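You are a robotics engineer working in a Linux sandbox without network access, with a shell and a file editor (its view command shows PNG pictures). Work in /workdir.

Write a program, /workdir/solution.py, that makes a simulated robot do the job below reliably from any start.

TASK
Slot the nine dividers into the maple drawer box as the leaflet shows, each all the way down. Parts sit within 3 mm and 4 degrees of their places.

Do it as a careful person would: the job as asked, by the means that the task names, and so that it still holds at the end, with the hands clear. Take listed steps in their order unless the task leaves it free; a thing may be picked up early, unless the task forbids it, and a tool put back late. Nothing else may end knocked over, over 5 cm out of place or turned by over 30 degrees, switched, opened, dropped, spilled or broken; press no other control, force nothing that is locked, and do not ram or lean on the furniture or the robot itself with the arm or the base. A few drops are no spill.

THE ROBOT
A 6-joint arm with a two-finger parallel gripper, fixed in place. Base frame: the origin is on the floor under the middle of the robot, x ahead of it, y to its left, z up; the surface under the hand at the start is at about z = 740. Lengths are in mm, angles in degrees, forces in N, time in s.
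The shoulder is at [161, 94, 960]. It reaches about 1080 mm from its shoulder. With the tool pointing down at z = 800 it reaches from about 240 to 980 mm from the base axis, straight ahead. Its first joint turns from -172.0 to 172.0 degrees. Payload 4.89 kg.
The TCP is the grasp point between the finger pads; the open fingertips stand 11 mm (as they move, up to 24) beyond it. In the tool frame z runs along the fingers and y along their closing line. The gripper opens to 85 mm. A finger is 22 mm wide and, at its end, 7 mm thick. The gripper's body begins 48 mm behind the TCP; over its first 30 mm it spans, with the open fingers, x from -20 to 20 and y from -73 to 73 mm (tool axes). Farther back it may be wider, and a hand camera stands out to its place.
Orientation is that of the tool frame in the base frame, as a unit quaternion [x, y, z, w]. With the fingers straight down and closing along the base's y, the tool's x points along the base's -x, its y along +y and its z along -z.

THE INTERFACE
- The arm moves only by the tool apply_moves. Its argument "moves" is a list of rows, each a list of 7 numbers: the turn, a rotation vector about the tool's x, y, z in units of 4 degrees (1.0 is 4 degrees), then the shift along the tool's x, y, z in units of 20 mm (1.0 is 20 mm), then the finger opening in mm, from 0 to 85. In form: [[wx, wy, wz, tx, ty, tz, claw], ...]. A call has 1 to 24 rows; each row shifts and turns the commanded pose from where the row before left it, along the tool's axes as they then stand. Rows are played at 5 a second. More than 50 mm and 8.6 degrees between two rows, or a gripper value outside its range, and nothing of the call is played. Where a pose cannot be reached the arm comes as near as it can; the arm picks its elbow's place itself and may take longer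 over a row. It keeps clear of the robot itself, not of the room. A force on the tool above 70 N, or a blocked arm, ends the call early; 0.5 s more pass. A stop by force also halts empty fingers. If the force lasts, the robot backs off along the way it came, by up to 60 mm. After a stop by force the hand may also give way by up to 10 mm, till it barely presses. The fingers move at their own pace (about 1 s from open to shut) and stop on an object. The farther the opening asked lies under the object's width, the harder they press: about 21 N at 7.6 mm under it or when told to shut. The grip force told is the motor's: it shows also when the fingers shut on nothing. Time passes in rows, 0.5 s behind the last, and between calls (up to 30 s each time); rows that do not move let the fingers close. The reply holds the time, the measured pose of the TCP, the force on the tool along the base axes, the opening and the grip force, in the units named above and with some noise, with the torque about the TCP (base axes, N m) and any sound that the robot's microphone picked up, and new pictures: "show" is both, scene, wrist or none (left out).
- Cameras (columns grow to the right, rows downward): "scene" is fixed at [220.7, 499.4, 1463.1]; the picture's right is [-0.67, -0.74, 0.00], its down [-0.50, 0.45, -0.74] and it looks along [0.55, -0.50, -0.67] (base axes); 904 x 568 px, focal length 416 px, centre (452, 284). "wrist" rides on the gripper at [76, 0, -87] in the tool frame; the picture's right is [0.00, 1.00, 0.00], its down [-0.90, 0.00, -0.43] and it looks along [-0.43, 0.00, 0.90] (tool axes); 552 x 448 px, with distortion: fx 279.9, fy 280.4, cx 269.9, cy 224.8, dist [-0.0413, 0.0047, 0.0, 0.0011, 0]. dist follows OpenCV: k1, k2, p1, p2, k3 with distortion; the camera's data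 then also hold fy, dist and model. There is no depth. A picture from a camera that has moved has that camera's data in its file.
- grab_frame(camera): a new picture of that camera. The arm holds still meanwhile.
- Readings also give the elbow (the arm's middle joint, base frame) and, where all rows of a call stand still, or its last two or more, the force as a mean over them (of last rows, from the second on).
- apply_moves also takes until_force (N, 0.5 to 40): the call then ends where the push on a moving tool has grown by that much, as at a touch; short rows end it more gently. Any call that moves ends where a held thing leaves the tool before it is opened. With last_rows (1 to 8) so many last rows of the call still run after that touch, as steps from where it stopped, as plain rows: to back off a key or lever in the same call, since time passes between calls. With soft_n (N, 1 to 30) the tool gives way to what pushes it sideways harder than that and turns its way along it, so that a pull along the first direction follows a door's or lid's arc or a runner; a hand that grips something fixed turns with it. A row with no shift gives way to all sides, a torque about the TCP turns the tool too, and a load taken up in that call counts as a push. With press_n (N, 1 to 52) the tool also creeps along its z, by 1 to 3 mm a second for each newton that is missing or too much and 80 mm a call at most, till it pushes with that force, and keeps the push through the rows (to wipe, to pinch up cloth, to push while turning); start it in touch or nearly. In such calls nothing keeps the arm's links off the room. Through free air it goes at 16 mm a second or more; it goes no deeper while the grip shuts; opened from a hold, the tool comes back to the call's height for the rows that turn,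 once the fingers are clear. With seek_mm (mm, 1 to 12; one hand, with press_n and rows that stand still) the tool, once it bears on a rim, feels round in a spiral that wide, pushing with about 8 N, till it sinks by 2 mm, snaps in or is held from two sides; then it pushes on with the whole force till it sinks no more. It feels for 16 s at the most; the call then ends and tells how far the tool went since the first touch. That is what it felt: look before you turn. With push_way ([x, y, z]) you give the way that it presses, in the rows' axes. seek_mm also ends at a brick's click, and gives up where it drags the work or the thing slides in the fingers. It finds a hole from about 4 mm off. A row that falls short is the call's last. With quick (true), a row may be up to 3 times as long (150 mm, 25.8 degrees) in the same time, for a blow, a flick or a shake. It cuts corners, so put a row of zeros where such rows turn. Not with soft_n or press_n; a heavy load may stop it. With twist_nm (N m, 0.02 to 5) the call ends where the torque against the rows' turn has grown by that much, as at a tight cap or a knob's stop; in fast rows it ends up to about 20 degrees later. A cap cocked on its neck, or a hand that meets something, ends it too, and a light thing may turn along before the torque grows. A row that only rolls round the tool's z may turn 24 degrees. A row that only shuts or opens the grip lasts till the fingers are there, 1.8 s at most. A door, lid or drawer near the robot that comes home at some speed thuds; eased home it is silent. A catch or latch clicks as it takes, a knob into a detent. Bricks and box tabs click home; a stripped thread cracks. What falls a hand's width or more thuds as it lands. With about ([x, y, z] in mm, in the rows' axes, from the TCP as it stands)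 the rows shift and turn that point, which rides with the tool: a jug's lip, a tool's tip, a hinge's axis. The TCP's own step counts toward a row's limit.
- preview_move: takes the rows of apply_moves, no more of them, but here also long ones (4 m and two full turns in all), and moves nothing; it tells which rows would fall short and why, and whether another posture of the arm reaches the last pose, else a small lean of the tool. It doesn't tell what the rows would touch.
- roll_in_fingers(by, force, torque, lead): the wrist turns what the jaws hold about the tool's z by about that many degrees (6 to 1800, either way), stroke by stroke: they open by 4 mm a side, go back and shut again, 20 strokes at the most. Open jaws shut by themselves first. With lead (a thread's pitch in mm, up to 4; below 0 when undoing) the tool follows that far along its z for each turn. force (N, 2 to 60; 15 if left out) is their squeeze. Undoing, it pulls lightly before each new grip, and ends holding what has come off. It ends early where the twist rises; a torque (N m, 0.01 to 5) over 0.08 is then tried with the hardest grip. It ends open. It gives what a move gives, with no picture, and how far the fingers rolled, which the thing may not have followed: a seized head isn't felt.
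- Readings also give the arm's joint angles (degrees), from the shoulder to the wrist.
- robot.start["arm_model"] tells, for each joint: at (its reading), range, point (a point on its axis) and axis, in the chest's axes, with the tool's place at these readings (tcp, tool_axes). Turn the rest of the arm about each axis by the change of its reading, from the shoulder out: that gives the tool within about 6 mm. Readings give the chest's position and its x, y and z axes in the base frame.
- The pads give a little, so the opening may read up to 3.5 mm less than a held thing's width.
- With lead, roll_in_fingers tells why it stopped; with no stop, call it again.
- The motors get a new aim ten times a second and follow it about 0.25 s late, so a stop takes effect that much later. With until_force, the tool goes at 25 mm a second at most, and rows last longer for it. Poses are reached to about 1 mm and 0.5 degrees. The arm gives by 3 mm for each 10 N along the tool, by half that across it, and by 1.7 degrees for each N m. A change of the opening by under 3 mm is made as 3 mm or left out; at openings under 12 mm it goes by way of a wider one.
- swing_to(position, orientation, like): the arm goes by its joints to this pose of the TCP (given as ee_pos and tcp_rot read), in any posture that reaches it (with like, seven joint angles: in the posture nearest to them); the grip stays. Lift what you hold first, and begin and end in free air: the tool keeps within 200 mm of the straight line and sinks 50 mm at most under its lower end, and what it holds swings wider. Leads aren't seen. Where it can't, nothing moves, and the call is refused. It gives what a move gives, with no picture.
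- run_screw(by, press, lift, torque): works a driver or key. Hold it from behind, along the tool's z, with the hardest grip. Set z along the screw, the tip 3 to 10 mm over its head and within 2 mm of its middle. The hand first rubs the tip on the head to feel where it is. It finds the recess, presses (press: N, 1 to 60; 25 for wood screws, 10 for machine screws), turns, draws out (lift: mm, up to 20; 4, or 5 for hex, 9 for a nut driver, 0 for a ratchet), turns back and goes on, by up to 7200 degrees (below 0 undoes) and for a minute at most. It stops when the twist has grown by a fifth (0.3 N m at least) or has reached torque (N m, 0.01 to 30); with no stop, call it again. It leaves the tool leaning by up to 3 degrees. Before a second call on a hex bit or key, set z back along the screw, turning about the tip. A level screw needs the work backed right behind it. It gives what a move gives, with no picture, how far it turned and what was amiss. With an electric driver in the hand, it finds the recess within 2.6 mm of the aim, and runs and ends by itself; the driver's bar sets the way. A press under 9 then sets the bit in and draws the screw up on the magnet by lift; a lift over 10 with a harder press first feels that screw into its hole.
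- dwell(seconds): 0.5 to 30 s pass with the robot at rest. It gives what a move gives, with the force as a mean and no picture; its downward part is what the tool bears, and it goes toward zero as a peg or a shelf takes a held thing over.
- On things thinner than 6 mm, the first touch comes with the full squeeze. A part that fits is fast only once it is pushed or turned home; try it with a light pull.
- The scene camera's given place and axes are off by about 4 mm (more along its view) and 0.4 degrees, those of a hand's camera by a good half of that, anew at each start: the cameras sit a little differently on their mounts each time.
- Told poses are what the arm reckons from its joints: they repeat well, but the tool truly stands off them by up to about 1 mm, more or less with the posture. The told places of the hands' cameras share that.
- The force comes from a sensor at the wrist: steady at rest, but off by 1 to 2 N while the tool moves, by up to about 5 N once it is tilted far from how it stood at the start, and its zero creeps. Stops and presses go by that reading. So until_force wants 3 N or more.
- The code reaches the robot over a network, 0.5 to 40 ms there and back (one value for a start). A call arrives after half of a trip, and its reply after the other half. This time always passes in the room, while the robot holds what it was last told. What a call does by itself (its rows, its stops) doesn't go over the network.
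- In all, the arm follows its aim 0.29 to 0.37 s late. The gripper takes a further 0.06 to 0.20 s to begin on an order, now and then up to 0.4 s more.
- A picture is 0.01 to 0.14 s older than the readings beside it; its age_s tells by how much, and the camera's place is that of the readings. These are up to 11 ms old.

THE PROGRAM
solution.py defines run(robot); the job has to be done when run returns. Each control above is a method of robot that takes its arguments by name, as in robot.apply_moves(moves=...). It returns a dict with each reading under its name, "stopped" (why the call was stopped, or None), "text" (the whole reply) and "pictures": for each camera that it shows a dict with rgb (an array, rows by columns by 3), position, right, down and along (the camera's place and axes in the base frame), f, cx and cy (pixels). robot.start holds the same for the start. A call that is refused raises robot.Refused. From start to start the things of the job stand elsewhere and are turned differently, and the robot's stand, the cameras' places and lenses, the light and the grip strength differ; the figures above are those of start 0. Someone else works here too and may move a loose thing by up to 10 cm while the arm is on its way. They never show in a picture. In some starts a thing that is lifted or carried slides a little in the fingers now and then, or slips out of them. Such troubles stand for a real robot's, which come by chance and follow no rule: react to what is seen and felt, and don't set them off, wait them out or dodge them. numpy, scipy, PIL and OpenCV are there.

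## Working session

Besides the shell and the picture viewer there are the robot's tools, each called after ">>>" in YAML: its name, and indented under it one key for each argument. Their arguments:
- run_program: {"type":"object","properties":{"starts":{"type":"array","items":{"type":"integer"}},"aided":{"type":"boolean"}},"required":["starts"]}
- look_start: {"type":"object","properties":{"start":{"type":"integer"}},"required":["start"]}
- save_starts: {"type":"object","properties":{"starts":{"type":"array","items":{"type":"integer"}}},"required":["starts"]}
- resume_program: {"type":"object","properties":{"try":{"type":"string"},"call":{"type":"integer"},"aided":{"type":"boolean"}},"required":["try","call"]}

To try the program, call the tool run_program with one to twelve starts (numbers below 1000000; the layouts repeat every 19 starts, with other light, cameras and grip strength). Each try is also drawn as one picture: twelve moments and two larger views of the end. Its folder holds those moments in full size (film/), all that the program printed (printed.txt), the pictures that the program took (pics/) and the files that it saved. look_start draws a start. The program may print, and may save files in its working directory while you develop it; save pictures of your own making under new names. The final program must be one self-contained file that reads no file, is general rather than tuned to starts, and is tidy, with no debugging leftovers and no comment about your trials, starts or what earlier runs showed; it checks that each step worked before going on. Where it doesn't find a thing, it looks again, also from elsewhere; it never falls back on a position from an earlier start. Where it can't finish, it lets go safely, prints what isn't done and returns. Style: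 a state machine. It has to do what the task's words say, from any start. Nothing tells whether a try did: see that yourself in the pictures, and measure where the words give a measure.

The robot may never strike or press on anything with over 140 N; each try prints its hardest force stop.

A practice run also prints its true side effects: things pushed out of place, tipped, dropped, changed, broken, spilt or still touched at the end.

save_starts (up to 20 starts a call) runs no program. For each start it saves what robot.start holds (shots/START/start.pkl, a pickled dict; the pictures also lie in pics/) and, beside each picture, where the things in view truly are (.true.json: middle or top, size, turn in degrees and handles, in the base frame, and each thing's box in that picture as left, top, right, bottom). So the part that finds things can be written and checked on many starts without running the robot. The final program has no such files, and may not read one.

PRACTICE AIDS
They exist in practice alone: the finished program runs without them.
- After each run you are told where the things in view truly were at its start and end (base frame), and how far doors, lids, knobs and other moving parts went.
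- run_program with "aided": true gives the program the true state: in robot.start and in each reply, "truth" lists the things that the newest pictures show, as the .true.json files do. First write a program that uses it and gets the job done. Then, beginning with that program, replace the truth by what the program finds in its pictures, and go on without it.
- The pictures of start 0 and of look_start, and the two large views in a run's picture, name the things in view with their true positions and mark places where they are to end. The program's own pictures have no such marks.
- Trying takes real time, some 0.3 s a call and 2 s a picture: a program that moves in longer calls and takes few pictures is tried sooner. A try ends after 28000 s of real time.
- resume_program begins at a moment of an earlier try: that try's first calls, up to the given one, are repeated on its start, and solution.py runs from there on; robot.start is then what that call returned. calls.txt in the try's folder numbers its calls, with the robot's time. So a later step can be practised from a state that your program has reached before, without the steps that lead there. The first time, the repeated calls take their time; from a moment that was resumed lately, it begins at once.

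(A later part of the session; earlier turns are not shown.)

```bash
cd /workdir; wc -l dev/parts/*.py; cat dev/build.py; cat dev/parts/10_geometry.py dev/parts/20_view.py
```

```text
  273 dev/parts/10_geometry.py
  191 dev/parts/20_view.py
  100 dev/parts/30_drawer.py
  333 dev/parts/40_dividers.py
  174 dev/parts/50_arm.py
  350 dev/parts/60_plan.py
  472 dev/parts/70_job.py
 1893 total
import glob,sys,re
src=''.join(open(f).read() for f in sorted(glob.glob('/workdir/dev/parts/*.py')))
if len(sys.argv)>1 and sys.argv[1]=='final':
    src=''.join(l for l in src.splitlines(True) if not l.rstrip().endswith('#dev')).rstrip()+'\n'
else:
    for f in sys.argv[1:]: src+=open(f).read()
    src+='\n_TRACE=[]\ndef trace(*a): _TRACE.append(" ".join(str(np.round(x,2)) if isinstance(x,(np.ndarray,float)) else str(x) for x in a))\nnp.set_printoptions(suppress=True,linewidth=200)\n'+open('/workdir/dev/logger.py').read()
open('/workdir/solution.py','w').write(src); compile(src,'solution.py','exec'); print(len(src.splitlines()),'lines')
"""Slot nine dividers into a drawer box, guided by the hand camera and the wrist force.

Lengths are in mm and angles in degrees.  A pose is a 4 x 4 matrix.  The drawer's frame
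stands on the table under the middle of its inside: x across it, y along it away from the
white front, z up.  A divider's frame is at its middle: x along it, y through it, z to its
top edge.
"""
import collections
import enum
import functools
import itertools
from dataclasses import dataclass

import cv2
import numpy as np
from numpy.linalg import inv, norm
from scipy import ndimage
from scipy.spatial.transform import Rotation

# ------------------------------------------------------------------ the kit and its leaflet

TABLE_Z = 740.0
INSIDE = (122.0, 220.0)          # half sizes of the drawer's inside
WALL, FLOOR, RIM = 13.0, 12.0, 72.0
FRONT = ((-148.0, -251.0, 0.0), (148.0, -233.0, 98.0))
HANDLE = ((-85.0, -291.0, 40.0), (85.0, -251.0, 62.0))
GROOVE = 7.0
SIDE_GROOVES = {-1: (145, 60, -30, -112), 1: (145, 12, -70, -145)}
END_GROOVES = (-42, 42)
THICK, HEIGHT, NOTCH = 6.0, 56.0, 7.2
ROOT = 0.5                       # a notch reaches this far beyond a divider's middle
CHAMFER = (1.8, 3.4)

# name: length, places of the notches, edge that they open to (1 top, -1 bottom)
KINDS = {
    "first long": (446.0, (-145, -112, -30, 60, 145), 1),
    "second long": (446.0, (-145, -70, 12, 60, 145), 1),
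    "full": (250.0, (-42, 42), -1),
    "medium": (181.0, (-7.5, 76.5), -1),
    "short": (97.0, (34.5,), -1),
}

# the leaflet's steps in their order: kind, x, y and turn in the drawer's frame
LEAFLET = (
    ("first long", -42.0, 0, 90), ("second long", 42.0, 0, 90), ("full", 0.0, 145, 0),
    ("medium", -34.5, 60, 0), ("medium", 34.5, -145, 180),
    ("short", -76.5, -30, 0), ("short", -76.5, -112, 0),
    ("short", 76.5, 12, 180), ("short", 76.5, -70, 180),
)


def is_long(kind):
    return kind.endswith("long")


# ------------------------------------------------------------------------- poses and shapes

X, Y, Z = np.eye(3)
FLIPS = [np.diag([x, x * z, z, 1.0]) for x in (1, -1) for z in (1, -1)]     # keep an outline
CHANCE = np.random.default_rng(0)


def pose(place=(0, 0, 0), turn=(0, 0, 0)):
    """The pose with this place and this rotation vector."""
    matrix = np.eye(4)
    matrix[:3, :3] = cv2.Rodrigues(np.radians(np.asarray(turn, float)))[0]
    matrix[:3, 3] = place
    return matrix


def frame(place, x, z):
    """The pose with this z axis, and its x axis as near to x as can be."""
    z = unit(z)
    y = unit(np.cross(z, x))
    matrix = pose(place)
    matrix[:3, :3] = np.column_stack([np.cross(y, z), y, z])
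    return matrix


def unit(vectors):
    return vectors / np.maximum(norm(vectors, axis=-1, keepdims=True), 1e-9)


def carry(matrix, points):
    return np.asarray(points, float) @ matrix[:3, :3].T + matrix[:3, 3]


def turn_of(matrix):
    return Rotation.from_matrix(matrix[:3, :3]).as_rotvec(degrees=True)


def offset(a, b):
    """Shift and turn from pose a to pose b, in a's axes."""
    step = inv(a) @ b
    return np.r_[step[:3, 3], turn_of(step)]


def nudged(matrix, step):
    return matrix @ pose(step[:3], step[3:])


def raised(matrix, height):
    return pose(Z * height) @ matrix


def grid(low, high, pitch):
    """Points that fill a block, at most a pitch apart."""
    axes = [np.linspace(a, b, int(np.ceil((b - a) / pitch)) + 1) for a, b in zip(low, high)]
    return np.stack(np.meshgrid(*axes, indexing="ij"), -1).reshape(-1, 3)


class Shape:
    """Blocks that fill a thing, and points on the edges by which it is recognised.

    An edge is given by its ends and, for both faces that meet there, normal and width.
    """

    def __init__(self, blocks, edges=(), pitch=2.5):
        self.blocks = np.array(blocks, float)
        rows = []
        for start, end, (normal_a, width_a), (normal_b, width_b) in edges:
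            run = np.subtract(end, start)
            count = max(3, int(norm(run) / pitch))
            margin = min(0.25, 2.5 / norm(run))
            for share in np.linspace(margin, 1 - margin, count):
                rows.append(np.r_[start + share * run, unit(run), normal_a, normal_b,
                                  width_a, width_b])
        rows = np.reshape(rows, (-1, 14))
        self.points, self.tangents = rows[:, :3], rows[:, 3:6]
        self.normals, self.widths = rows[:, 6:12].reshape(-1, 2, 3), rows[:, 12:]
        self.low, self.high = self.blocks[:, 0].min(0), self.blocks[:, 1].max(0)
        self.radius = norm(np.maximum(-self.low, self.high))


def spans(low, high, gaps, width):
    """The stretches from low to high that remain between gaps of this width."""
    cuts = [low, *(g + s * width / 2 for g in sorted(gaps) for s in (-1, 1)), high]
    return list(zip(cuts[::2], cuts[1::2]))


def drawer_shape():
    (hx, hy), deep = INSIDE, RIM - FLOOR
    ox, oy = hx + WALL, hy + WALL
    blocks = [((-ox, -oy, 0), (ox, oy, FLOOR)), FRONT, HANDLE,
              ((-ox, -oy, 0), (-hx, oy, RIM)), ((hx, -oy, 0), (ox, oy, RIM)),
              ((-ox, -oy, 0), (ox, -hy, RIM)), ((-ox, hy, 0), (ox, oy, RIM))]
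    edges = []
    for side in (-1, 1):
        for out, run, half, reach, grooves in ((side * X, Y, hx, hy, SIDE_GROOVES[side]),
                                               (side * Y, X, hy, hx, END_GROOVES)):
            foot, lip = out * half + Z * FLOOR, out * half + Z * RIM
            for a, b in spans(-reach, reach, grooves, GROOVE + 6):
                edges.append((lip + a * run, lip + b * run, (Z, WALL), (-out, deep)))
                edges.append((foot + a * run, foot + b * run, (Z, 200), (-out, deep)))
            for groove, way in itertools.product(grooves, (-1, 1)):
                at = foot + run * (groove + way * GROOVE / 2)
                edges.append((at + Z * 6, at + Z * (deep - 6), (-out, GROOVE), (-out, GROOVE)))
            if out[1] >= 0:
                lip = lip + out * WALL
                edges.append((lip - reach * run, lip + reach * run, (Z, WALL), (out, RIM)))
    (x0, y0, _), (x1, y1, top) = FRONT
    for y, out in ((y0, -Y), (y1, Y)):
        edges.append((np.r_[x0, y, top], np.r_[x1, y, top], (Z, y1 - y0), (out, top - RIM)))
    return Shape(blocks, edges, 5.0)


def divider_shape(length, notches=(), opens=1):
    hx, hy, hz = length / 2, THICK / 2, HEIGHT / 2
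    run, rise = CHAMFER
    half = ((NOTCH / 2 + run, hz), (NOTCH / 2, hz - rise), (NOTCH / 2, -ROOT))
    cut = [(-x, z) for x, z in half] + list(half[::-1])
    cuts = [(notch + x, opens * z) for notch in notches for x, z in cut]
    top, bottom = (cuts[::-1], []) if opens > 0 else ([], cuts)
    outline = [(-hx, rise - hz), (run - hx, -hz), *bottom, (hx - run, -hz), (hx, rise - hz),
               (hx, hz), *top, (-hx, hz)]
    corners = np.array([(x, 0, z) for x, z in outline])
    sides = np.roll(corners, -1, 0) - corners
    faces = list(zip(np.cross(Y, unit(sides)), norm(sides, axis=1)))
    edges = []
    for number, (corner, side) in enumerate(zip(corners, sides)):
        edges.append((corner - hy * Y, corner + hy * Y, faces[number - 1], faces[number]))
        if norm(side) > 2 * NOTCH:
            edges += [(corner + out * hy, corner + side + out * hy,
                       (faces[number][0], THICK), (out, HEIGHT)) for out in (-Y, Y)]
    whole, toothed = sorted((-opens * hz, -opens * ROOT)), sorted((opens * hz, -opens * ROOT))
    blocks = [((-hx, -hy, whole[0]), (hx, hy, whole[1]))]
    blocks += [((a, -hy, toothed[0]), (b, hy, toothed[1]))
               for a, b in spans(-hx, hx, notches, NOTCH + 2 * run)]
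    return Shape(blocks, edges)


def fingertip(opening):
    """How far the fingertips stand beyond the TCP."""
    return 24 - 13 * ((opening - 10) / 75) ** 2


@functools.cache
def hand_shape(opening):
    """The gripper with its camera, in the tool's frame."""
    pad, tip = opening / 2, fingertip(opening)
    finger = [((-11, pad, tip - 38), (11, pad + 7, tip)),
              ((-11, pad, tip - 44), (11, pad + 15, tip - 10)),
              ((-19, pad, -30), (19, min(pad + 28, 73), tip - 42)),
              ((-19, pad, -34), (19, min(pad + 37, 73), -24)),
              ((-19, 0, -48), (19, min(pad + 45, 73), -32))]
    mirrored = [((x0, -y1, z0), (x1, -y0, z1)) for (x0, y0, z0), (x1, y1, z1) in finger]
    body = [((-20, -73, -80), (20, 73, -48)), ((-42, -42, -240), (42, 42, -80)),
            ((42, -25, -125), (104, 25, -78)), ((-62, -25, -122), (-42, 25, -85))]
    return Shape(finger + mirrored + body)


DRAWER = drawer_shape()
SHAPES = {kind: divider_shape(*data) for kind, data in KINDS.items()}
BLANKS = {length: divider_shape(length) for length, _, _ in KINDS.values()}
COVERS = {length: Shape([(blank.low - 3, blank.high + 3)]) for length, blank in BLANKS.items()}


@dataclass(eq=False)
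class Thing:
    shape: Shape
    pose: np.ndarray
    kind: str = ""

    def first_hit(self, eye, rays):
        """How far each ray from the eye goes till it meets the thing, in ray lengths."""
        start = carry(inv(self.pose), eye)
        rates = 1 / (rays @ self.pose[:3, :3] + 1e-12)
        nearest = np.full(rays.shape[:-1], np.inf)
        for low, high in self.shape.blocks:
            a, b = (low - start) * rates, (high - start) * rates
            enter, leave = np.minimum(a, b).max(-1), np.maximum(a, b).min(-1)
            nearest = np.where((enter < leave) & (leave > 0), np.minimum(nearest, enter), nearest)
        return nearest

    def distance(self, points):
        """How far each point lies from the thing."""
        local = carry(inv(self.pose), points)[..., None, :]
        low, high = self.shape.blocks[:, 0], self.shape.blocks[:, 1]
        return norm(np.maximum(np.maximum(low - local, local - high), 0), axis=-1).min(-1)

    def extents(self, axes):
        """Middles and half sizes of the thing's blocks along these axes."""
        blocks = self.shape.blocks
        return (carry(self.pose, blocks.mean(1)) @ axes.T,
                np.ptp(blocks, axis=1) / 2 @ np.abs(axes @ self.pose[:3, :3]).T)

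    def gap(self, other):
        """How far the two things are apart at least; below 0 where they run into each other."""
        middle = carry(inv(other.pose), self.pose[:3, 3])
        rough = norm(middle - np.clip(middle, other.shape.low, other.shape.high)) - self.shape.radius
        if rough > 30:
            return rough
        mine, theirs = self.pose[:3, :3].T, other.pose[:3, :3].T
        crosses = np.cross(mine[:, None], theirs).reshape(-1, 3)
        axes = np.vstack([mine, theirs, unit(crosses[norm(crosses, axis=1) > 0.05])])
        (middle_a, half_a), (middle_b, half_b) = self.extents(axes), other.extents(axes)
        return (np.abs(middle_a[:, None] - middle_b) - half_a[:, None] - half_b).max(-1).min()

    @property
    def lowest(self):
        middles, halves = self.extents(Z[None])
        return (middles - halves).min()

    @property
    def highest(self):
        middles, halves = self.extents(Z[None])
        return (middles + halves).max()

    def at(self, place):
        return Thing(self.shape, place, self.kind)



# ----------------------------------------------------------------------------------- seeing

RED = 0.07      # what is this much redder than the table is a divider's wood
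PLAIN = 0.04    # what is less red than this is none
STEP = 0.25     # pixels between the readings across an edge


def told_pose(picture):
    return frame(picture["position"], picture["right"], np.array(picture["along"]))


class View:
    """One picture with its camera.  The opening is given for pictures of the hand camera."""

    def __init__(self, picture, opening=None):
        self.pose = self.told = told_pose(picture)
        self.focal = np.array([picture["f"], picture.get("fy", picture["f"])])
        self.centre = np.array([picture["cx"], picture["cy"]])
        self.dist = np.array(picture.get("dist", np.zeros(5)), float)
        rgb = np.asarray(picture["rgb"], np.float32)
        self.size = np.array(rgb.shape[1::-1])
        self.colours = cv2.GaussianBlur(rgb, (0, 0), 0.7)
        self.free = self.beside_fingers(opening)
        green = self.colours[..., 1]
        bright = self.free & (green >= np.median(green[self.free]))
        self.table = np.median(self.colours[bright], axis=0)
        self.redness = self.tints(self.colours) @ np.float32([1, -1.335, 0.38])
        self.redness -= np.percentile(self.redness[bright], 40)

    def tints(self, colours):
        """Colours as logarithms, relative to the table's colour."""
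        return np.log((colours + 8) / (self.table + 8))

    def beside_fingers(self, opening):
        """The mask of what the gripper leaves free."""
        free = np.zeros(self.size[::-1], np.uint8)
        free[3:-3, 3:-3] = 1
        if opening is not None:
            wide, gap = 35 + 1.15 * opening, 2 + 1.15 * opening
            half = np.array([(gap, 12), (wide, 12), (wide + 12, 70), (wide + 70, 72),
                             (300, 165), (300, 240), (0, 240), (0, 160), (gap * 0.8, 160)])
            if opening < 12:
                half = np.vstack([half[:-3], [(0, 240), (0, 12)]])
            for side in (-1, 1):
                cv2.fillPoly(free, [np.int32(self.centre + half * (side, 1))], 0)
        return free > 0

    def uncover(self, corners):
        """Count what shows between these points as free of the gripper."""
        outline = np.int32(self.project(corners))
        self.free = cv2.fillPoly(np.uint8(self.free), [outline], 1) > 0

    @property
    def eye(self):
        return self.pose[:3, 3]

    def project(self, points):
        local = (points - self.eye) @ self.pose[:3, :3]
        depth = np.maximum(local[..., 2], 0.3 * norm(local, axis=-1) + 1e-6)
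        x, y = local[..., 0] / depth, local[..., 1] / depth
        k1, k2, p1, p2, k3 = self.dist
        r = x * x + y * y
        scale = 1 + r * (k1 + r * (k2 + r * k3))
        bent = np.stack([x * scale + 2 * p1 * x * y + p2 * (r + 2 * x * x),
                         y * scale + 2 * p2 * x * y + p1 * (r + 2 * y * y)], -1)
        return np.where(local[..., 2:] > 0, bent * self.focal + self.centre, -1e3)

    def sample(self, image, pixels, method=cv2.INTER_LINEAR):
        """The image's values at these pixels, given as an array of any shape."""
        flat = pixels.reshape(-1, 2).astype(np.float32)
        padded = np.zeros((len(flat) // 1024 + 1, 1024, 2), np.float32)
        padded.reshape(-1, 2)[:len(flat)] = flat
        values = cv2.remap(image.astype(np.float32, copy=False), padded, None, method)
        values = values.reshape(-1, *image.shape[2:])[:len(flat)]
        return values.reshape(pixels.shape[:-1] + image.shape[2:])

    def shows(self, points, things=()):
        """Which points are in the picture, and hidden neither by the gripper nor by things."""
        shown = self.sample(self.free, self.project(points), cv2.INTER_NEAREST) > 0
        for thing in things:
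            rays = points[shown] - self.eye
            shown[shown] = thing.first_hit(self.eye, rays) > 1 - 1.5 / norm(rays, axis=-1)
        return shown

    def scan(self, thing, reach, others=(), by_outline=False):
        """Read the picture across the thing's edges, up to reach pixels to either side."""
        shape, axes = thing.shape, thing.pose[:3, :3]
        points, tangents = carry(thing.pose, shape.points), shape.tangents @ axes.T
        normals, rays = shape.normals @ axes.T, self.eye - points
        square = unit(rays - tangents * (rays * tangents).sum(1, keepdims=True))
        facing = np.einsum("nkj,nj->nk", normals, square)
        spread = facing * shape.widths * self.focal[0] / norm(rays, axis=1)[:, None]
        outline = (spread.max(1) > 0) & (spread.min(1) <= 0)
        usable = outline if by_outline else outline | (spread.min(1) > 3.5)
        usable = usable & (np.abs((unit(rays) * tangents).sum(1)) < 0.992)
        usable[usable] = self.shows(points[usable], [thing, *others])
        points, tangents, normals = points[usable], tangents[usable], normals[usable]

        pixels = self.project(points)
        along = unit(self.project(points + 0.1 * tangents) - pixels)
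        across = along[:, ::-1] * (-1, 1)
        slopes = np.stack([((self.project(points + 0.1 * axis) - pixels) * across).sum(1) / 0.1
                           for axis in (X, Y, Z)], 1)
        outward = np.where((slopes * normals.sum(1)).sum(1) < 0, -1, 1)[:, None]
        steps = np.arange(-reach - 0.75, reach + 0.76, STEP)
        line = pixels[:, None] + steps[:, None] * (across * outward)[:, None]
        image = np.clip(self.redness, 0, 2 * RED) if by_outline else self.colours
        profile = sum(self.sample(image, line + side * along[:, None], cv2.INTER_CUBIC)
                      for side in (-0.8, 0, 0.8)) / 3
        change = profile[:, 4:] - profile[:, :-4]
        strength = -change * 200 if by_outline else norm(change, axis=2)
        return Scan(points, slopes * outward, strength, reach)


class Scan:
    """Edge points in a view, how a shift moves each across its edge, and the edges near it."""

    def __init__(self, points, slopes, strength, reach):
        self.points, self.slopes = points, slopes
        before, middle, after = strength[:, :-2], strength[:, 1:-1], strength[:, 2:]
        self.peaks = middle * ((middle >= before) & (middle >= after) & (middle > 3.5))
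        steps = np.linspace(-reach, reach, middle.shape[1])
        best = np.argmax(self.peaks * np.exp(-0.5 * (steps / reach) ** 2), 1)
        at = np.arange(len(points)), best
        bend = np.minimum(before[at] - 2 * middle[at] + after[at], -1e-6)
        self.misses = steps[best] + STEP * np.clip(0.5 * (before[at] - after[at]) / bend, -1, 1)
        self.found = self.peaks[at] > 0

    def levers(self, moved):
        """How a shift and turn of this pose moves points that ride on it across their edges."""
        slopes = self.slopes @ moved[:3, :3]
        arms = carry(inv(moved), self.points)
        return np.hstack([slopes, np.radians(np.cross(arms, slopes))])


def vote(rows, peaks, spread):
    """The step, within the spread, that brings the most points onto edges."""
    if not len(rows):
        return np.zeros(len(spread))
    chosen = CHANCE.permutation(len(rows))[:300]
    rows, peaks = np.float32(rows[chosen] / STEP), np.minimum(peaks[chosen], 14)
    starts, last = np.arange(len(rows)) * peaks.shape[1], peaks.shape[1] - 1
    best = np.zeros((1, len(spread)))
    for share, blur, count in ((1, 1.5, 12000), (0.25, 1.0, 4000), (0.08, 0.6, 2000)):
        gains = ndimage.gaussian_filter1d(peaks, blur / STEP, axis=1, mode="constant")
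        gains[:, [0, -1]] = 0
        tries = best[CHANCE.integers(len(best), size=count)]
        tries = np.vstack([best, tries + CHANCE.uniform(-share, share, tries.shape) * spread])
        columns = np.clip(np.float32(tries) @ rows.T + (last + 1) / 2, 0, last).astype(np.int32)
        best = tries[np.argsort(-gains.ravel()[columns + starts].sum(1))[:12]]
    return best[0]


def solve(rows, misses, drift, leeway, scale):
    """The step that best takes up the misses, ignoring outliers, within the leeway."""
    step = np.zeros(len(leeway))
    firmness = 1 / np.square(leeway)
    for width in scale * np.array([3, 2, 1, 1, 1]):
        weighted = rows.T / (1 + ((misses - rows @ step) / width) ** 2)
        step = np.linalg.solve(weighted @ rows + np.diag(firmness),
                               weighted @ misses - firmness * drift)
    return step


def search(thing, views, spread, reach, others=(), by_outline=False):
    """The thing, moved by up to the spread to where its edges roughly meet those in the views."""
    scans = [view.scan(thing, reach, others, by_outline) for view in views]
    step = vote(np.vstack([scan.levers(thing.pose) for scan in scans]),
                np.vstack([scan.peaks for scan in scans]), np.array(spread, float))
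    return thing.at(nudged(thing.pose, step))


def fit(thing, views, leeway, others=(), reaches=(3, 2, 2), expected=None):
    """The thing, moved so that its edges lie exactly on those in the views."""
    expected = thing.pose if expected is None else expected
    for reach in reaches:
        scans = [view.scan(thing, reach, others) for view in views]
        step = solve(np.vstack([scan.levers(thing.pose)[scan.found] for scan in scans]),
                     np.concatenate([scan.misses[scan.found] for scan in scans]),
                     offset(expected, thing.pose), np.array(leeway, float), reach / 5)
        thing = thing.at(nudged(thing.pose, step))
    return thing


def support(thing, views, others=()):
    """The share of the thing's edge points in view that lie on an edge."""
    scans = [view.scan(thing, 2, others) for view in views]
    hits = np.concatenate([scan.found & (np.abs(scan.misses) < 0.8) for scan in scans])
    return hits.sum() / max(len(hits), 20)
```

```bash
cd /workdir; cat dev/parts/30_drawer.py
```

```text
def guess_drawer(views):
    """Rough poses of the drawer, best first: a yellow well with a rim and a white front."""
    pitch, corner = 4.0, np.array([150.0, -900.0, 0.0])
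    ground = grid(corner, (1350, 900, 0), pitch).reshape(301, 451, 3)

    def from_above(height, read):
        total = weight = 0
        for view in views:
            pixels = view.project(ground + Z * (TABLE_Z + height))
            seen = ndimage.minimum_filter(view.sample(view.free, pixels), 3)
            total, weight = total + read(view, pixels) * seen[..., None], weight + seen[..., None]
        return np.float32(total / np.maximum(weight, 1))

    def yellow(view, pixels):
        tints = view.tints(view.sample(view.colours, pixels))
        return np.clip(tints @ (-10, 20, -10), -1, 1)[..., None]

    def lines(view, pixels):
        dx, dy = np.gradient(view.tints(view.sample(view.colours, pixels)), axis=(0, 1))
        tensor = np.stack([(dx * dx - dy * dy).sum(2), (2 * dx * dy).sum(2)], -1)
        return tensor / (norm(tensor, axis=2, keepdims=True) + 0.003)

    well, front = from_above(RIM / 2, yellow)[..., 0], from_above(FRONT[1][2], yellow)[..., 0]
    rim = cv2.GaussianBlur(from_above(RIM, lines), (0, 0), 1.0)
    window = grid((-300, -300, 0), (300, 300, 0), pitch).reshape(151, 151, 3)
    found = []
    for yaw in range(-180, 180, 3):
        x, y, _ = np.moveaxis(carry(pose(turn=-Z * yaw), window), -1, 0)
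        out_x, out_y = np.abs(x) - INSIDE[0], np.abs(y) - INSIDE[1]
        out = np.maximum(out_x, out_y)
        band = (out > -3) & (out < WALL + 3)
        edge = band * np.where(out_x > out_y, 1.0, -1.0) / band.sum()
        inside, white = out < 0, (np.abs(x) < FRONT[1][0]) & (np.abs(y + 242) < 9)
        twice = np.radians(2 * yaw)
        terms = ((well, inside / inside.sum()), (front, -0.5 * white / white.sum()),
                 (rim @ np.float32([np.cos(twice), np.sin(twice)]), 2 * edge))
        score = sum(cv2.filter2D(image, -1, np.float32(kernel), borderType=cv2.BORDER_CONSTANT)
                    for image, kernel in terms)
        at = np.unravel_index(np.argmax(score), score.shape)
        found.append((score[at], pose(ground[at] + Z * TABLE_Z, Z * yaw)))
    guesses = []
    for score, guess in sorted(found, key=lambda entry: -entry[0]):
        if all(norm(offset(guess, other) * (1, 1, 1, 0, 0, 4)) > 80 for other in guesses):
            guesses.append(guess)
    return guesses[:3]


def find_drawer(views):
    """The drawer as these views of the hand camera show it, or None."""
    def settled(guess):
        drawer = search(Thing(DRAWER, guess), views, (18, 18, 12, 0, 0, 2.5), 24)
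        drawer = fit(drawer, views, (10, 10, 10, 0.2, 0.2, 3), reaches=(4, 3, 2, 2))
        return support(drawer, views), drawer.pose

    found = [settled(guess) for guess in guess_drawer(views)]
    best = max(found, key=lambda entry: entry[0])[1]
    found += [settled(best), settled(best @ pose(turn=Z * 180))]
    share, best = max(found, key=lambda entry: entry[0])
    return Thing(DRAWER, best) if share > 0.6 else None


def calibrate(drawer, views, mount):
    """The drawer, and the shift and turn by which the hand camera is off its told place.

    The drawer was fitted to the first view, so while the camera's shift is searched for, it
    follows that view's camera.
    """
    first = views[0].told[:3, :3]
    scans = [view.scan(drawer, 16) for view in views]
    rows = np.vstack([scan.slopes @ (first - view.told[:3, :3]) for scan, view in zip(scans, views)])
    shift = vote(rows, np.vstack([scan.peaks for scan in scans]), np.full(3, 10.0))
    mount = mount + np.r_[shift, 0, 0, 0]
    level = frame(drawer.pose[:3, 3] + first @ shift, drawer.pose[:3, 0], Z)
    drawer = Thing(DRAWER, level)
    leeway = np.array([10, 10, 10, 0.005, 0.005, 3, 2, 2, 4, 0.3, 0.3, 0.3])
    for reach in (5, 4, 3, 3, 2, 2):
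        rows, misses = [], []
        for view in views:
            view.pose = nudged(view.told, mount)
            scan = view.scan(drawer, reach)
            rows.append(np.hstack([scan.levers(drawer.pose), -scan.levers(view.pose)])[scan.found])
            misses.append(scan.misses[scan.found])
        step = solve(np.vstack(rows), np.concatenate(misses),
                     np.r_[offset(level, drawer.pose), mount], leeway, reach / 4)
        drawer.pose, mount = nudged(drawer.pose, step[:6]), mount + step[6:]
    for view in views:
        view.pose = nudged(view.told, mount)
    return drawer, mount


def register(view, drawer, others):
    """Take out the arm's small error at this posture, by the drawer's edges in the view."""
    first = view.pose
    for reach in (4, 3, 2, 2):
        scan = view.scan(drawer, reach, others)
        step = solve(-scan.levers(view.pose)[scan.found], scan.misses[scan.found],
                     offset(first, view.pose), np.array([0.7] * 3 + [0.06] * 3), reach / 5)
        view.pose = nudged(view.pose, step)
```

```bash
cd /workdir; cat dev/parts/40_dividers.py
```

```text
def has_a_say(view, points, things):
    """Which points the view shows with none of the known dividers in the line of sight."""
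    say = view.shows(points, [thing for thing in things if not thing.kind])
    for thing in things:
        if thing.kind:
            cover = Thing(COVERS[KINDS[thing.kind][0]], thing.pose)
            say[say] = np.isinf(cover.first_hit(view.eye, points[say] - view.eye))
    return say


def red_points(points, views, things, slack):
    """The points that look red from all sides, within a slack of so many pixels."""
    votes = np.zeros(len(points), int)
    for view in views:
        index = np.flatnonzero(has_a_say(view, points, things))
        redness = ndimage.maximum_filter(cv2.blur(view.redness, (2, 2)), 2 * slack + 1)
        seen = view.sample(redness, view.project(points[index]) + 0.5)
        votes[index] += seen > RED
        plain = index[seen < PLAIN]
        points, votes = np.delete(points, plain, 0), np.delete(votes, plain)
    return points[votes >= 3]


def red_lumps(views, drawer, known):
    """Clouds of points, largest first, in which dividers lie that are not known yet."""
    corner = drawer.pose[:3, 3] - (405, 675, 0)
    points = grid(corner + Z * 5.5, corner + (630, 1350, 158.5), 9)
    points = red_points(points, views, [drawer, *known], 4)
    points = (points[:, None] + grid([-3] * 3, [3] * 3, 3)).reshape(-1, 3)
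    points = red_points(points, views, [drawer, *known], 1)
    if not len(points):
        return []
    cells = tuple(np.int32((points - points.min(0)) / 6 + 0.1).T)
    filled = np.zeros(np.max(cells, 1) + 1, bool)
    filled[cells] = True
    labels = ndimage.label(filled, np.ones((3, 3, 3)))[0][cells]
    sizes = np.bincount(labels)
    return [points[labels == label] for label in np.argsort(-sizes) if sizes[label] > 150]


def slabs(lump):
    """Poses and lengths of flat plates in the cloud, the clearest first."""
    some = lump[CHANCE.permutation(len(lump))[:2500]]
    a, b, c = some[CHANCE.integers(len(some), size=(3, 900))]
    normals = unit(np.cross(b - a, np.vstack([(c - a)[:600], np.tile(Z, (300, 1))])))
    normals[:30] = Z
    gaps = np.abs(normals @ some.T - (normals * a).sum(1, keepdims=True))
    inside = gaps < 4
    merit = inside.sum(1) - 0.7 * ((gaps > 5) & (gaps < 9)).sum(1)
    merit[norm(normals, axis=1) < 0.5] = -1e9
    for _ in range(3):
        best = np.argmax(merit)
        points = lump[np.abs((lump - a[best]) @ normals[best]) < 4.5]
        if merit[best] < -1e6 or len(points) < 100:
            return
        merit[(inside & inside[best]).sum(1) > 0.5 * inside.sum(1)] = -1e9
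        middle = points.mean(0)
        axes = np.linalg.svd(points - middle, full_matrices=False)[2]
        flat = np.int32(((points - middle) @ axes[:2].T + 1000) / 3)
        filled = np.zeros(flat.max(0) + 1, np.uint8)
        filled[tuple(flat.T)] = 1
        labels = ndimage.label(cv2.morphologyEx(filled, cv2.MORPH_CLOSE, np.ones((5, 5))))[0]
        labels = labels[tuple(flat.T)]
        points = points[labels == np.bincount(labels).argmax()]
        centre, sizes, angle = cv2.minAreaRect(np.float32((points - middle) @ axes[:2].T))
        angle = np.radians(angle + (90 if sizes[1] > sizes[0] else 0))
        along = np.cos(angle) * axes[0] + np.sin(angle) * axes[1]
        yield frame(middle + centre @ axes[:2], along, np.cross(along, axes[2])), sorted(sizes)


def guesses_by_slabs(lump, lengths):
    """Groups of blank dividers that may fill the plates in the cloud."""
    for place, (wide, long) in slabs(lump):
        if abs(place[2, 1]) < 0.2:
            level = np.cross(place[:3, 0], place[:3, 1] * (1, 1, 0))
            place = frame(place[:3, 3], place[:3, 0], level)
        for length in sorted(lengths, key=lambda length: abs(np.log(length / long)))[:2]:
            if 0.55 < length / long < 1.9:
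                along, across = abs(length - long) / 2, abs(HEIGHT - wide) / 2
                yield [Thing(BLANKS[length], place @ pose((x, 0, z)))
                       for x in ((0,) if along < 10 else (-along, along))
                       for z in ((0,) if across < 5 else (-across, 0, across))]


def sight_lines(lump, views, things):
    """Lines of sight past the cloud: start, way, free length, and their worth if covered."""
    lines = []
    for view in views:
        points = CHANCE.normal(CHANCE.choice(lump, 300), 14)
        points = points[view.shows(points, things)]
        ways, redness = unit(points - view.eye), view.sample(view.redness, view.project(points))
        free = np.min([(view.eye[2] - TABLE_Z) / np.maximum(-ways[:, 2], 1e-6),
                       *(thing.first_hit(view.eye, ways) for thing in things)], 0)
        worth = ((redness > RED) & has_a_say(view, points, things)) - 2 * (redness < PLAIN)
        starts = np.broadcast_to(view.eye, ways.shape)
        lines.append(np.column_stack([starts, ways, free, worth])[worth != 0])
    return np.float32(CHANCE.permutation(np.vstack(lines))[:1200])


def silhouette(blank, lump, lines):
    """The most that the blank can cover of red lines of sight but not of plain ones, and how."""
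    starts, ways, free, worth = np.split(lines, [3, 6, 7], 1)
    places, turns = CHANCE.choice(lump, 1500), Rotation.from_quat(CHANCE.normal(size=(1500, 4)))
    for spread in (16, 12, 9, 6, 4, 3, 2, 1, 0):
        enter, leave = 0, free
        for axes, half in zip(np.float32(turns.as_matrix().T), np.float32(blank.high)):
            rates = 1 / (ways @ axes + 1e-9)
            middle = (np.float32(places.T * axes).sum(0) - starts @ axes) * rates
            enter = np.maximum(enter, middle - half * np.abs(rates))
            leave = np.minimum(leave, middle + half * np.abs(rates))
        scores = worth[:, 0] @ (enter < leave)
        best = np.argsort(-scores)[:2 * spread + 4]
        parents = np.r_[best, CHANCE.choice(best, 600)]
        steps = CHANCE.normal(0, spread, (len(parents), 6)) * CHANCE.random((len(parents), 1))
        steps[:len(best)] = 0
        places = places[parents] + steps[:, :3]
        turns = turns[parents] * Rotation.from_rotvec(steps[:, 3:] / blank.high[[2, 0, 0]])
    return scores.max(), Thing(blank, pose(places[0], turns[0].as_rotvec(degrees=True)))


def guesses_by_silhouettes(lump, lengths, views, others):
    """Blank dividers that may cause the cloud, also where it does not have their shape."""
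    lines = sight_lines(lump, views, others)
    guesses = [silhouette(BLANKS[length], lump, lines) for length in lengths * 2]
    guesses.sort(key=lambda entry: -entry[0])
    return [[guess] for score, guess in guesses[:3] if score > 10]


def face_points(thing, xs, zs):
    return carry(thing.pose, np.stack(np.broadcast_arrays(xs, 0.0, zs), -1))


def plain_shares(thing, xs, views, others, counts):
    """For each view that counts at these stretches of the divider's plane, how much is not red."""
    points = face_points(thing, np.array(xs)[:, None], np.linspace(-25, 25, 9)).reshape(-1, 3)
    shares = []
    for view in views:
        shown = counts(view, points, others)
        if shown.mean() > 0.2:
            shares.append(np.mean(view.sample(view.redness, view.project(points[shown])) < PLAIN))
    return shares


def is_there(thing, views, others):
    """Whether the views show red wood all over the divider's face, and none beyond its ends."""
    def is_red(xs, counts):
        shares = plain_shares(thing, xs, views, others, counts)
        return len(shares) > 1 and np.percentile(shares, 70) < 0.3

    def is_plain(xs):
        shares = plain_shares(thing, xs, views, others, has_a_say)
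        return len(shares) < 2 or np.percentile(shares, 88) > 0.6

    end = thing.shape.high[0]
    beyond = [(end + 4, end + 7), (end + 13, end + 16)] if 2 * end < max(BLANKS) else []
    return all(is_red(way * np.linspace(0, end - 3, 16), has_a_say)
               and is_red(way * np.array([end - 6, end - 3]), View.shows)
               and all(is_plain(way * np.array(xs)) for xs in beyond) for way in (-1, 1))


def read_notches(blank, views, others):
    """The divider of this outline, by where its notches are, and how sure that is."""
    length = 2 * blank.shape.high[0]

    def contrast(x, z):
        points = face_points(blank, x + np.array([0, -1.5, 1.5, -8, 8])[:, None],
                             z * np.linspace(3, 11, 5))
        marks = []
        for view in views:
            ray = unit(carry(inv(blank.pose), view.eye) - X * x)
            shown = view.shows(points.reshape(-1, 3), others).reshape(5, 5).all(0)
            if abs(ray[1]) > 0.25 and abs(ray[0]) < 1.2 * abs(ray[1]) and shown.sum() > 1:
                colours = view.tints(view.sample(view.colours, view.project(points[:, shown])))
                apart = norm(colours[:3, None] - colours[3:], axis=-1).min(1).max(0)
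                marks.append(np.median(apart))
        return np.mean(sorted(marks)[-2:]) if marks else np.nan

    readings = []
    for kind, (size, notches, opens) in KINDS.items():
        for flip in FLIPS[:2] if kind == "full" else FLIPS:
            if size == length:
                places = {(flip[0, 0] * notch, flip[2, 2] * opens) for notch in notches}
                readings.append((Thing(SHAPES[kind], blank.pose @ flip, kind), places))
    marks = {place: contrast(*place) for place in set().union(*(places for _, places in readings))}
    evidence = {place: np.nan_to_num(np.clip(mark / 0.25 - 1, -1, 1)) for place, mark in marks.items()}
    scores = np.array([sum(evidence[place] for place in places) for _, places in readings])
    second, first = np.argsort(scores)[-2:]
    return readings[first][0], scores[first] - scores[second]


def settle(blank, views, others):
    """How well the blank divider meets the edges in the views at best, and where."""
    swing = 250 / blank.shape.high[0]
    blank = search(blank, views, (10, 5, 7, 7, swing, swing), 12, others, by_outline=True)
    blank = fit(blank, views, (5, 5, 5, 5, 3, 3), others, (3, 3, 2))
    return support(blank, views, others), blank


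def explain(lump, views, others, lengths, thorough):
    """A divider of one of these lengths in the cloud, if any, and how sure its way round is."""
    views = [view for view in views if view.shows(lump[::10], others[:1]).mean() > 0.15]
    for blanks in (guesses_by_silhouettes(lump, lengths, views, others) if thorough and views
                   else guesses_by_slabs(lump, lengths)):
        tries = [settle(blank, views, others) for blank in blanks]
        tries.append(settle(max(tries, key=lambda entry: entry[0])[1], views, others))
        share, blank = max(tries, key=lambda entry: entry[0])
        trace("guess", thorough, share, 2 * blank.shape.high[0], offset(others[0].pose, blank.pose), is_there(blank, views, others)) #dev
        if (share > 0.6 and is_there(blank, views, others)
                and not any(overlap(blank, other) for other in others)):
            divider, sureness = read_notches(blank, views, others)
            return {fit(divider, views, (2, 2, 2, 2, 1, 1), others, (2, 2)): sureness}
    return {}


def overlap(divider, other):
    """Whether the divider would share much of its room with the other thing."""
    points = grid(divider.shape.low * (1, 0, 1), divider.shape.high * (1, 0, 1), 8)
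    return np.mean(other.distance(carry(divider.pose, points)) < 1) > 0.25


def missing_lengths(dividers):
    needed = collections.Counter(KINDS[kind][0] for kind, *_ in LEAFLET)
    return list(needed - collections.Counter(KINDS[divider.kind][0] for divider in dividers))


def find_dividers(views, drawer, known):
    """Dividers besides the known ones, each with its sureness, and the red lumps left over."""
    found, tried = {}, collections.Counter()
    while missing_lengths([*known, *found]):
        lumps = red_lumps(views, drawer, [*known, *found])[:8]
        attempt = min((tried[len(lump)] for lump in lumps), default=3)
        if attempt == 3:
            return found, lumps
        for lump in lumps:
            if tried[len(lump)] == attempt:
                tried[len(lump)] += 1
                lengths = missing_lengths([*known, *found])
                found |= explain(lump, views, [drawer, *known, *found], lengths, attempt > 0)
    return found, []


def matches(divider, view, others=(), width=0.7):
    """How well a view from above meets the divider's long edges, and its ends and notches."""
    scan = view.scan(divider, 1 + 1.5 * width, others)
    hits = scan.found * np.exp(-(scan.misses / width) ** 2)
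    slopes = np.abs(scan.slopes @ divider.pose[:3, :3])
    ends = slopes[:, 0] > slopes[:, 1] + 0.05
    return hits[~ends].sum() / max((~ends).sum(), 20), hits[ends].sum() / max(ends.sum(), 6)


def relocate(divider, view, others):
    """The divider where this close view shows it, a few mm off at most, or None."""
    steep = divider.pose[2, :3] ** 2
    leeway = np.r_[3 - 2.6 * steep, 0.25 + 0.75 * steep]
    starts = divider, search(divider, [view], np.r_[4 * (1 - steep), 0.8 * steep], 12, others)
    still, moved = (fit(start, [view], leeway, others, expected=divider.pose) for start in starts)
    gain = sum(matches(moved, view, others)) - sum(matches(still, view, others))
    seen = moved if gain > 0.1 else still
    sides, ends = matches(seen, view, others)
    trace("locate", offset(divider.pose, seen.pose), sides, ends, gain) #dev
    return seen if sides > 0.45 and ends > 0.2 else None


def corner_misses(divider, goal):
    """How far the divider's two lower corners are from their places, in the goal's axes."""
    corners = divider.shape.high * np.array([(-1, 0, -1), (1, 0, -1)])
    return np.abs(carry(inv(goal) @ divider.pose, corners) - corners)


def see_seated(divider, views, others):
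    """The divider as the views show it in its seat, or None if it is not there."""
    seen = fit(divider, views, (2, 2, 3, 1, 1, 1), others)
    trace("seated", divider.kind, corner_misses(seen, divider.pose).ravel(), support(seen, views, others)) #dev
    near = corner_misses(seen, divider.pose).max() < 4
    return seen if near and support(seen, views, others) > 0.5 else None


def see_held(expected, view, tool):
    """The divider between the fingers, where it may have slid or swung, and how well it matches."""
    pads = tool @ pose(Z * 7)
    view.uncover(carry(tool, [(-17, -6, -10), (-17, 6, -10), (-52, 6, -10), (-52, -6, -10)]))

    def score(divider, width=0.35):
        sides, ends = matches(divider, view, (), width)
        return sides + ends / 4

    def merit(divider, width=0.35):
        slide = offset(pads, divider.pose @ inv(expected.pose) @ pads)
        return score(divider, width) - 0.004 / width * norm(slide)

    def refine(start, shift, swing):
        return fit(start, [view], (shift, 2, shift, 0.2, swing, 0.3), reaches=(4, 3, 2, 2, 2))

    still = refine(expected, 1.5, 0.4)
    starts = [still.at(pads @ pose((x, 0, z), Y * swing) @ inv(pads) @ still.pose)
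              for x in (-3, 0, 3) for z in (-2, 1, 4, 7) for swing in np.arange(-13.5, 14, 1.5)]
    starts.sort(key=lambda start: -merit(start, 2.0))
    moved = max((refine(start, 10, 10) for start in starts[:14]), key=merit)
    seen = moved if merit(moved) > merit(still) + 0.06 else still
    return seen, score(seen)


class Table:
    """Where the views show bare table round the drawer."""

    PITCH, SIZE = 5, np.array([600, 1400, 0])

    def __init__(self, views, drawer, dividers):
        self.corner = drawer.pose[:3, 3] - (400, 700, 0)
        points = grid(self.corner, self.corner + self.SIZE, self.PITCH)
        bare = seen = 0
        for view in views:
            shown = view.shows(points, [drawer, *dividers])
            red, shade, blue = view.tints(view.sample(view.colours, view.project(points))).T
            bare += shown & (np.abs(shade) < 0.3) & (np.abs(red - blue + shade / 2) < 0.09)
            seen += shown
        shares = ((seen > 1) * bare / np.maximum(seen, 1)).reshape(self.SIZE[:2] // self.PITCH + 1)
        bare = ndimage.uniform_filter(shares, 3, mode="constant") > 0.4
        self.margins = self.PITCH * ndimage.distance_transform_edt(np.pad(bare, 1))[1:-1, 1:-1]

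    def margin(self, points):
        """How far the table is bare round each of these points."""
        return ndimage.map_coordinates(self.margins, (points - self.corner)[:, :2].T / self.PITCH,
                                       order=0)

    def spots(self, length, margin):
        """Poses along which the table is bare to this margin, the nearest to the robot first."""
        line = grid(-X * length / 2, X * length / 2, 20)
        points = sorted(grid(self.corner, self.corner + self.SIZE, 30), key=norm)
        spots = (pose(point, Z * turn) for point in points for turn in (0, 90))
        return (spot for spot in spots if self.margin(carry(spot, line)).min() > margin)
```

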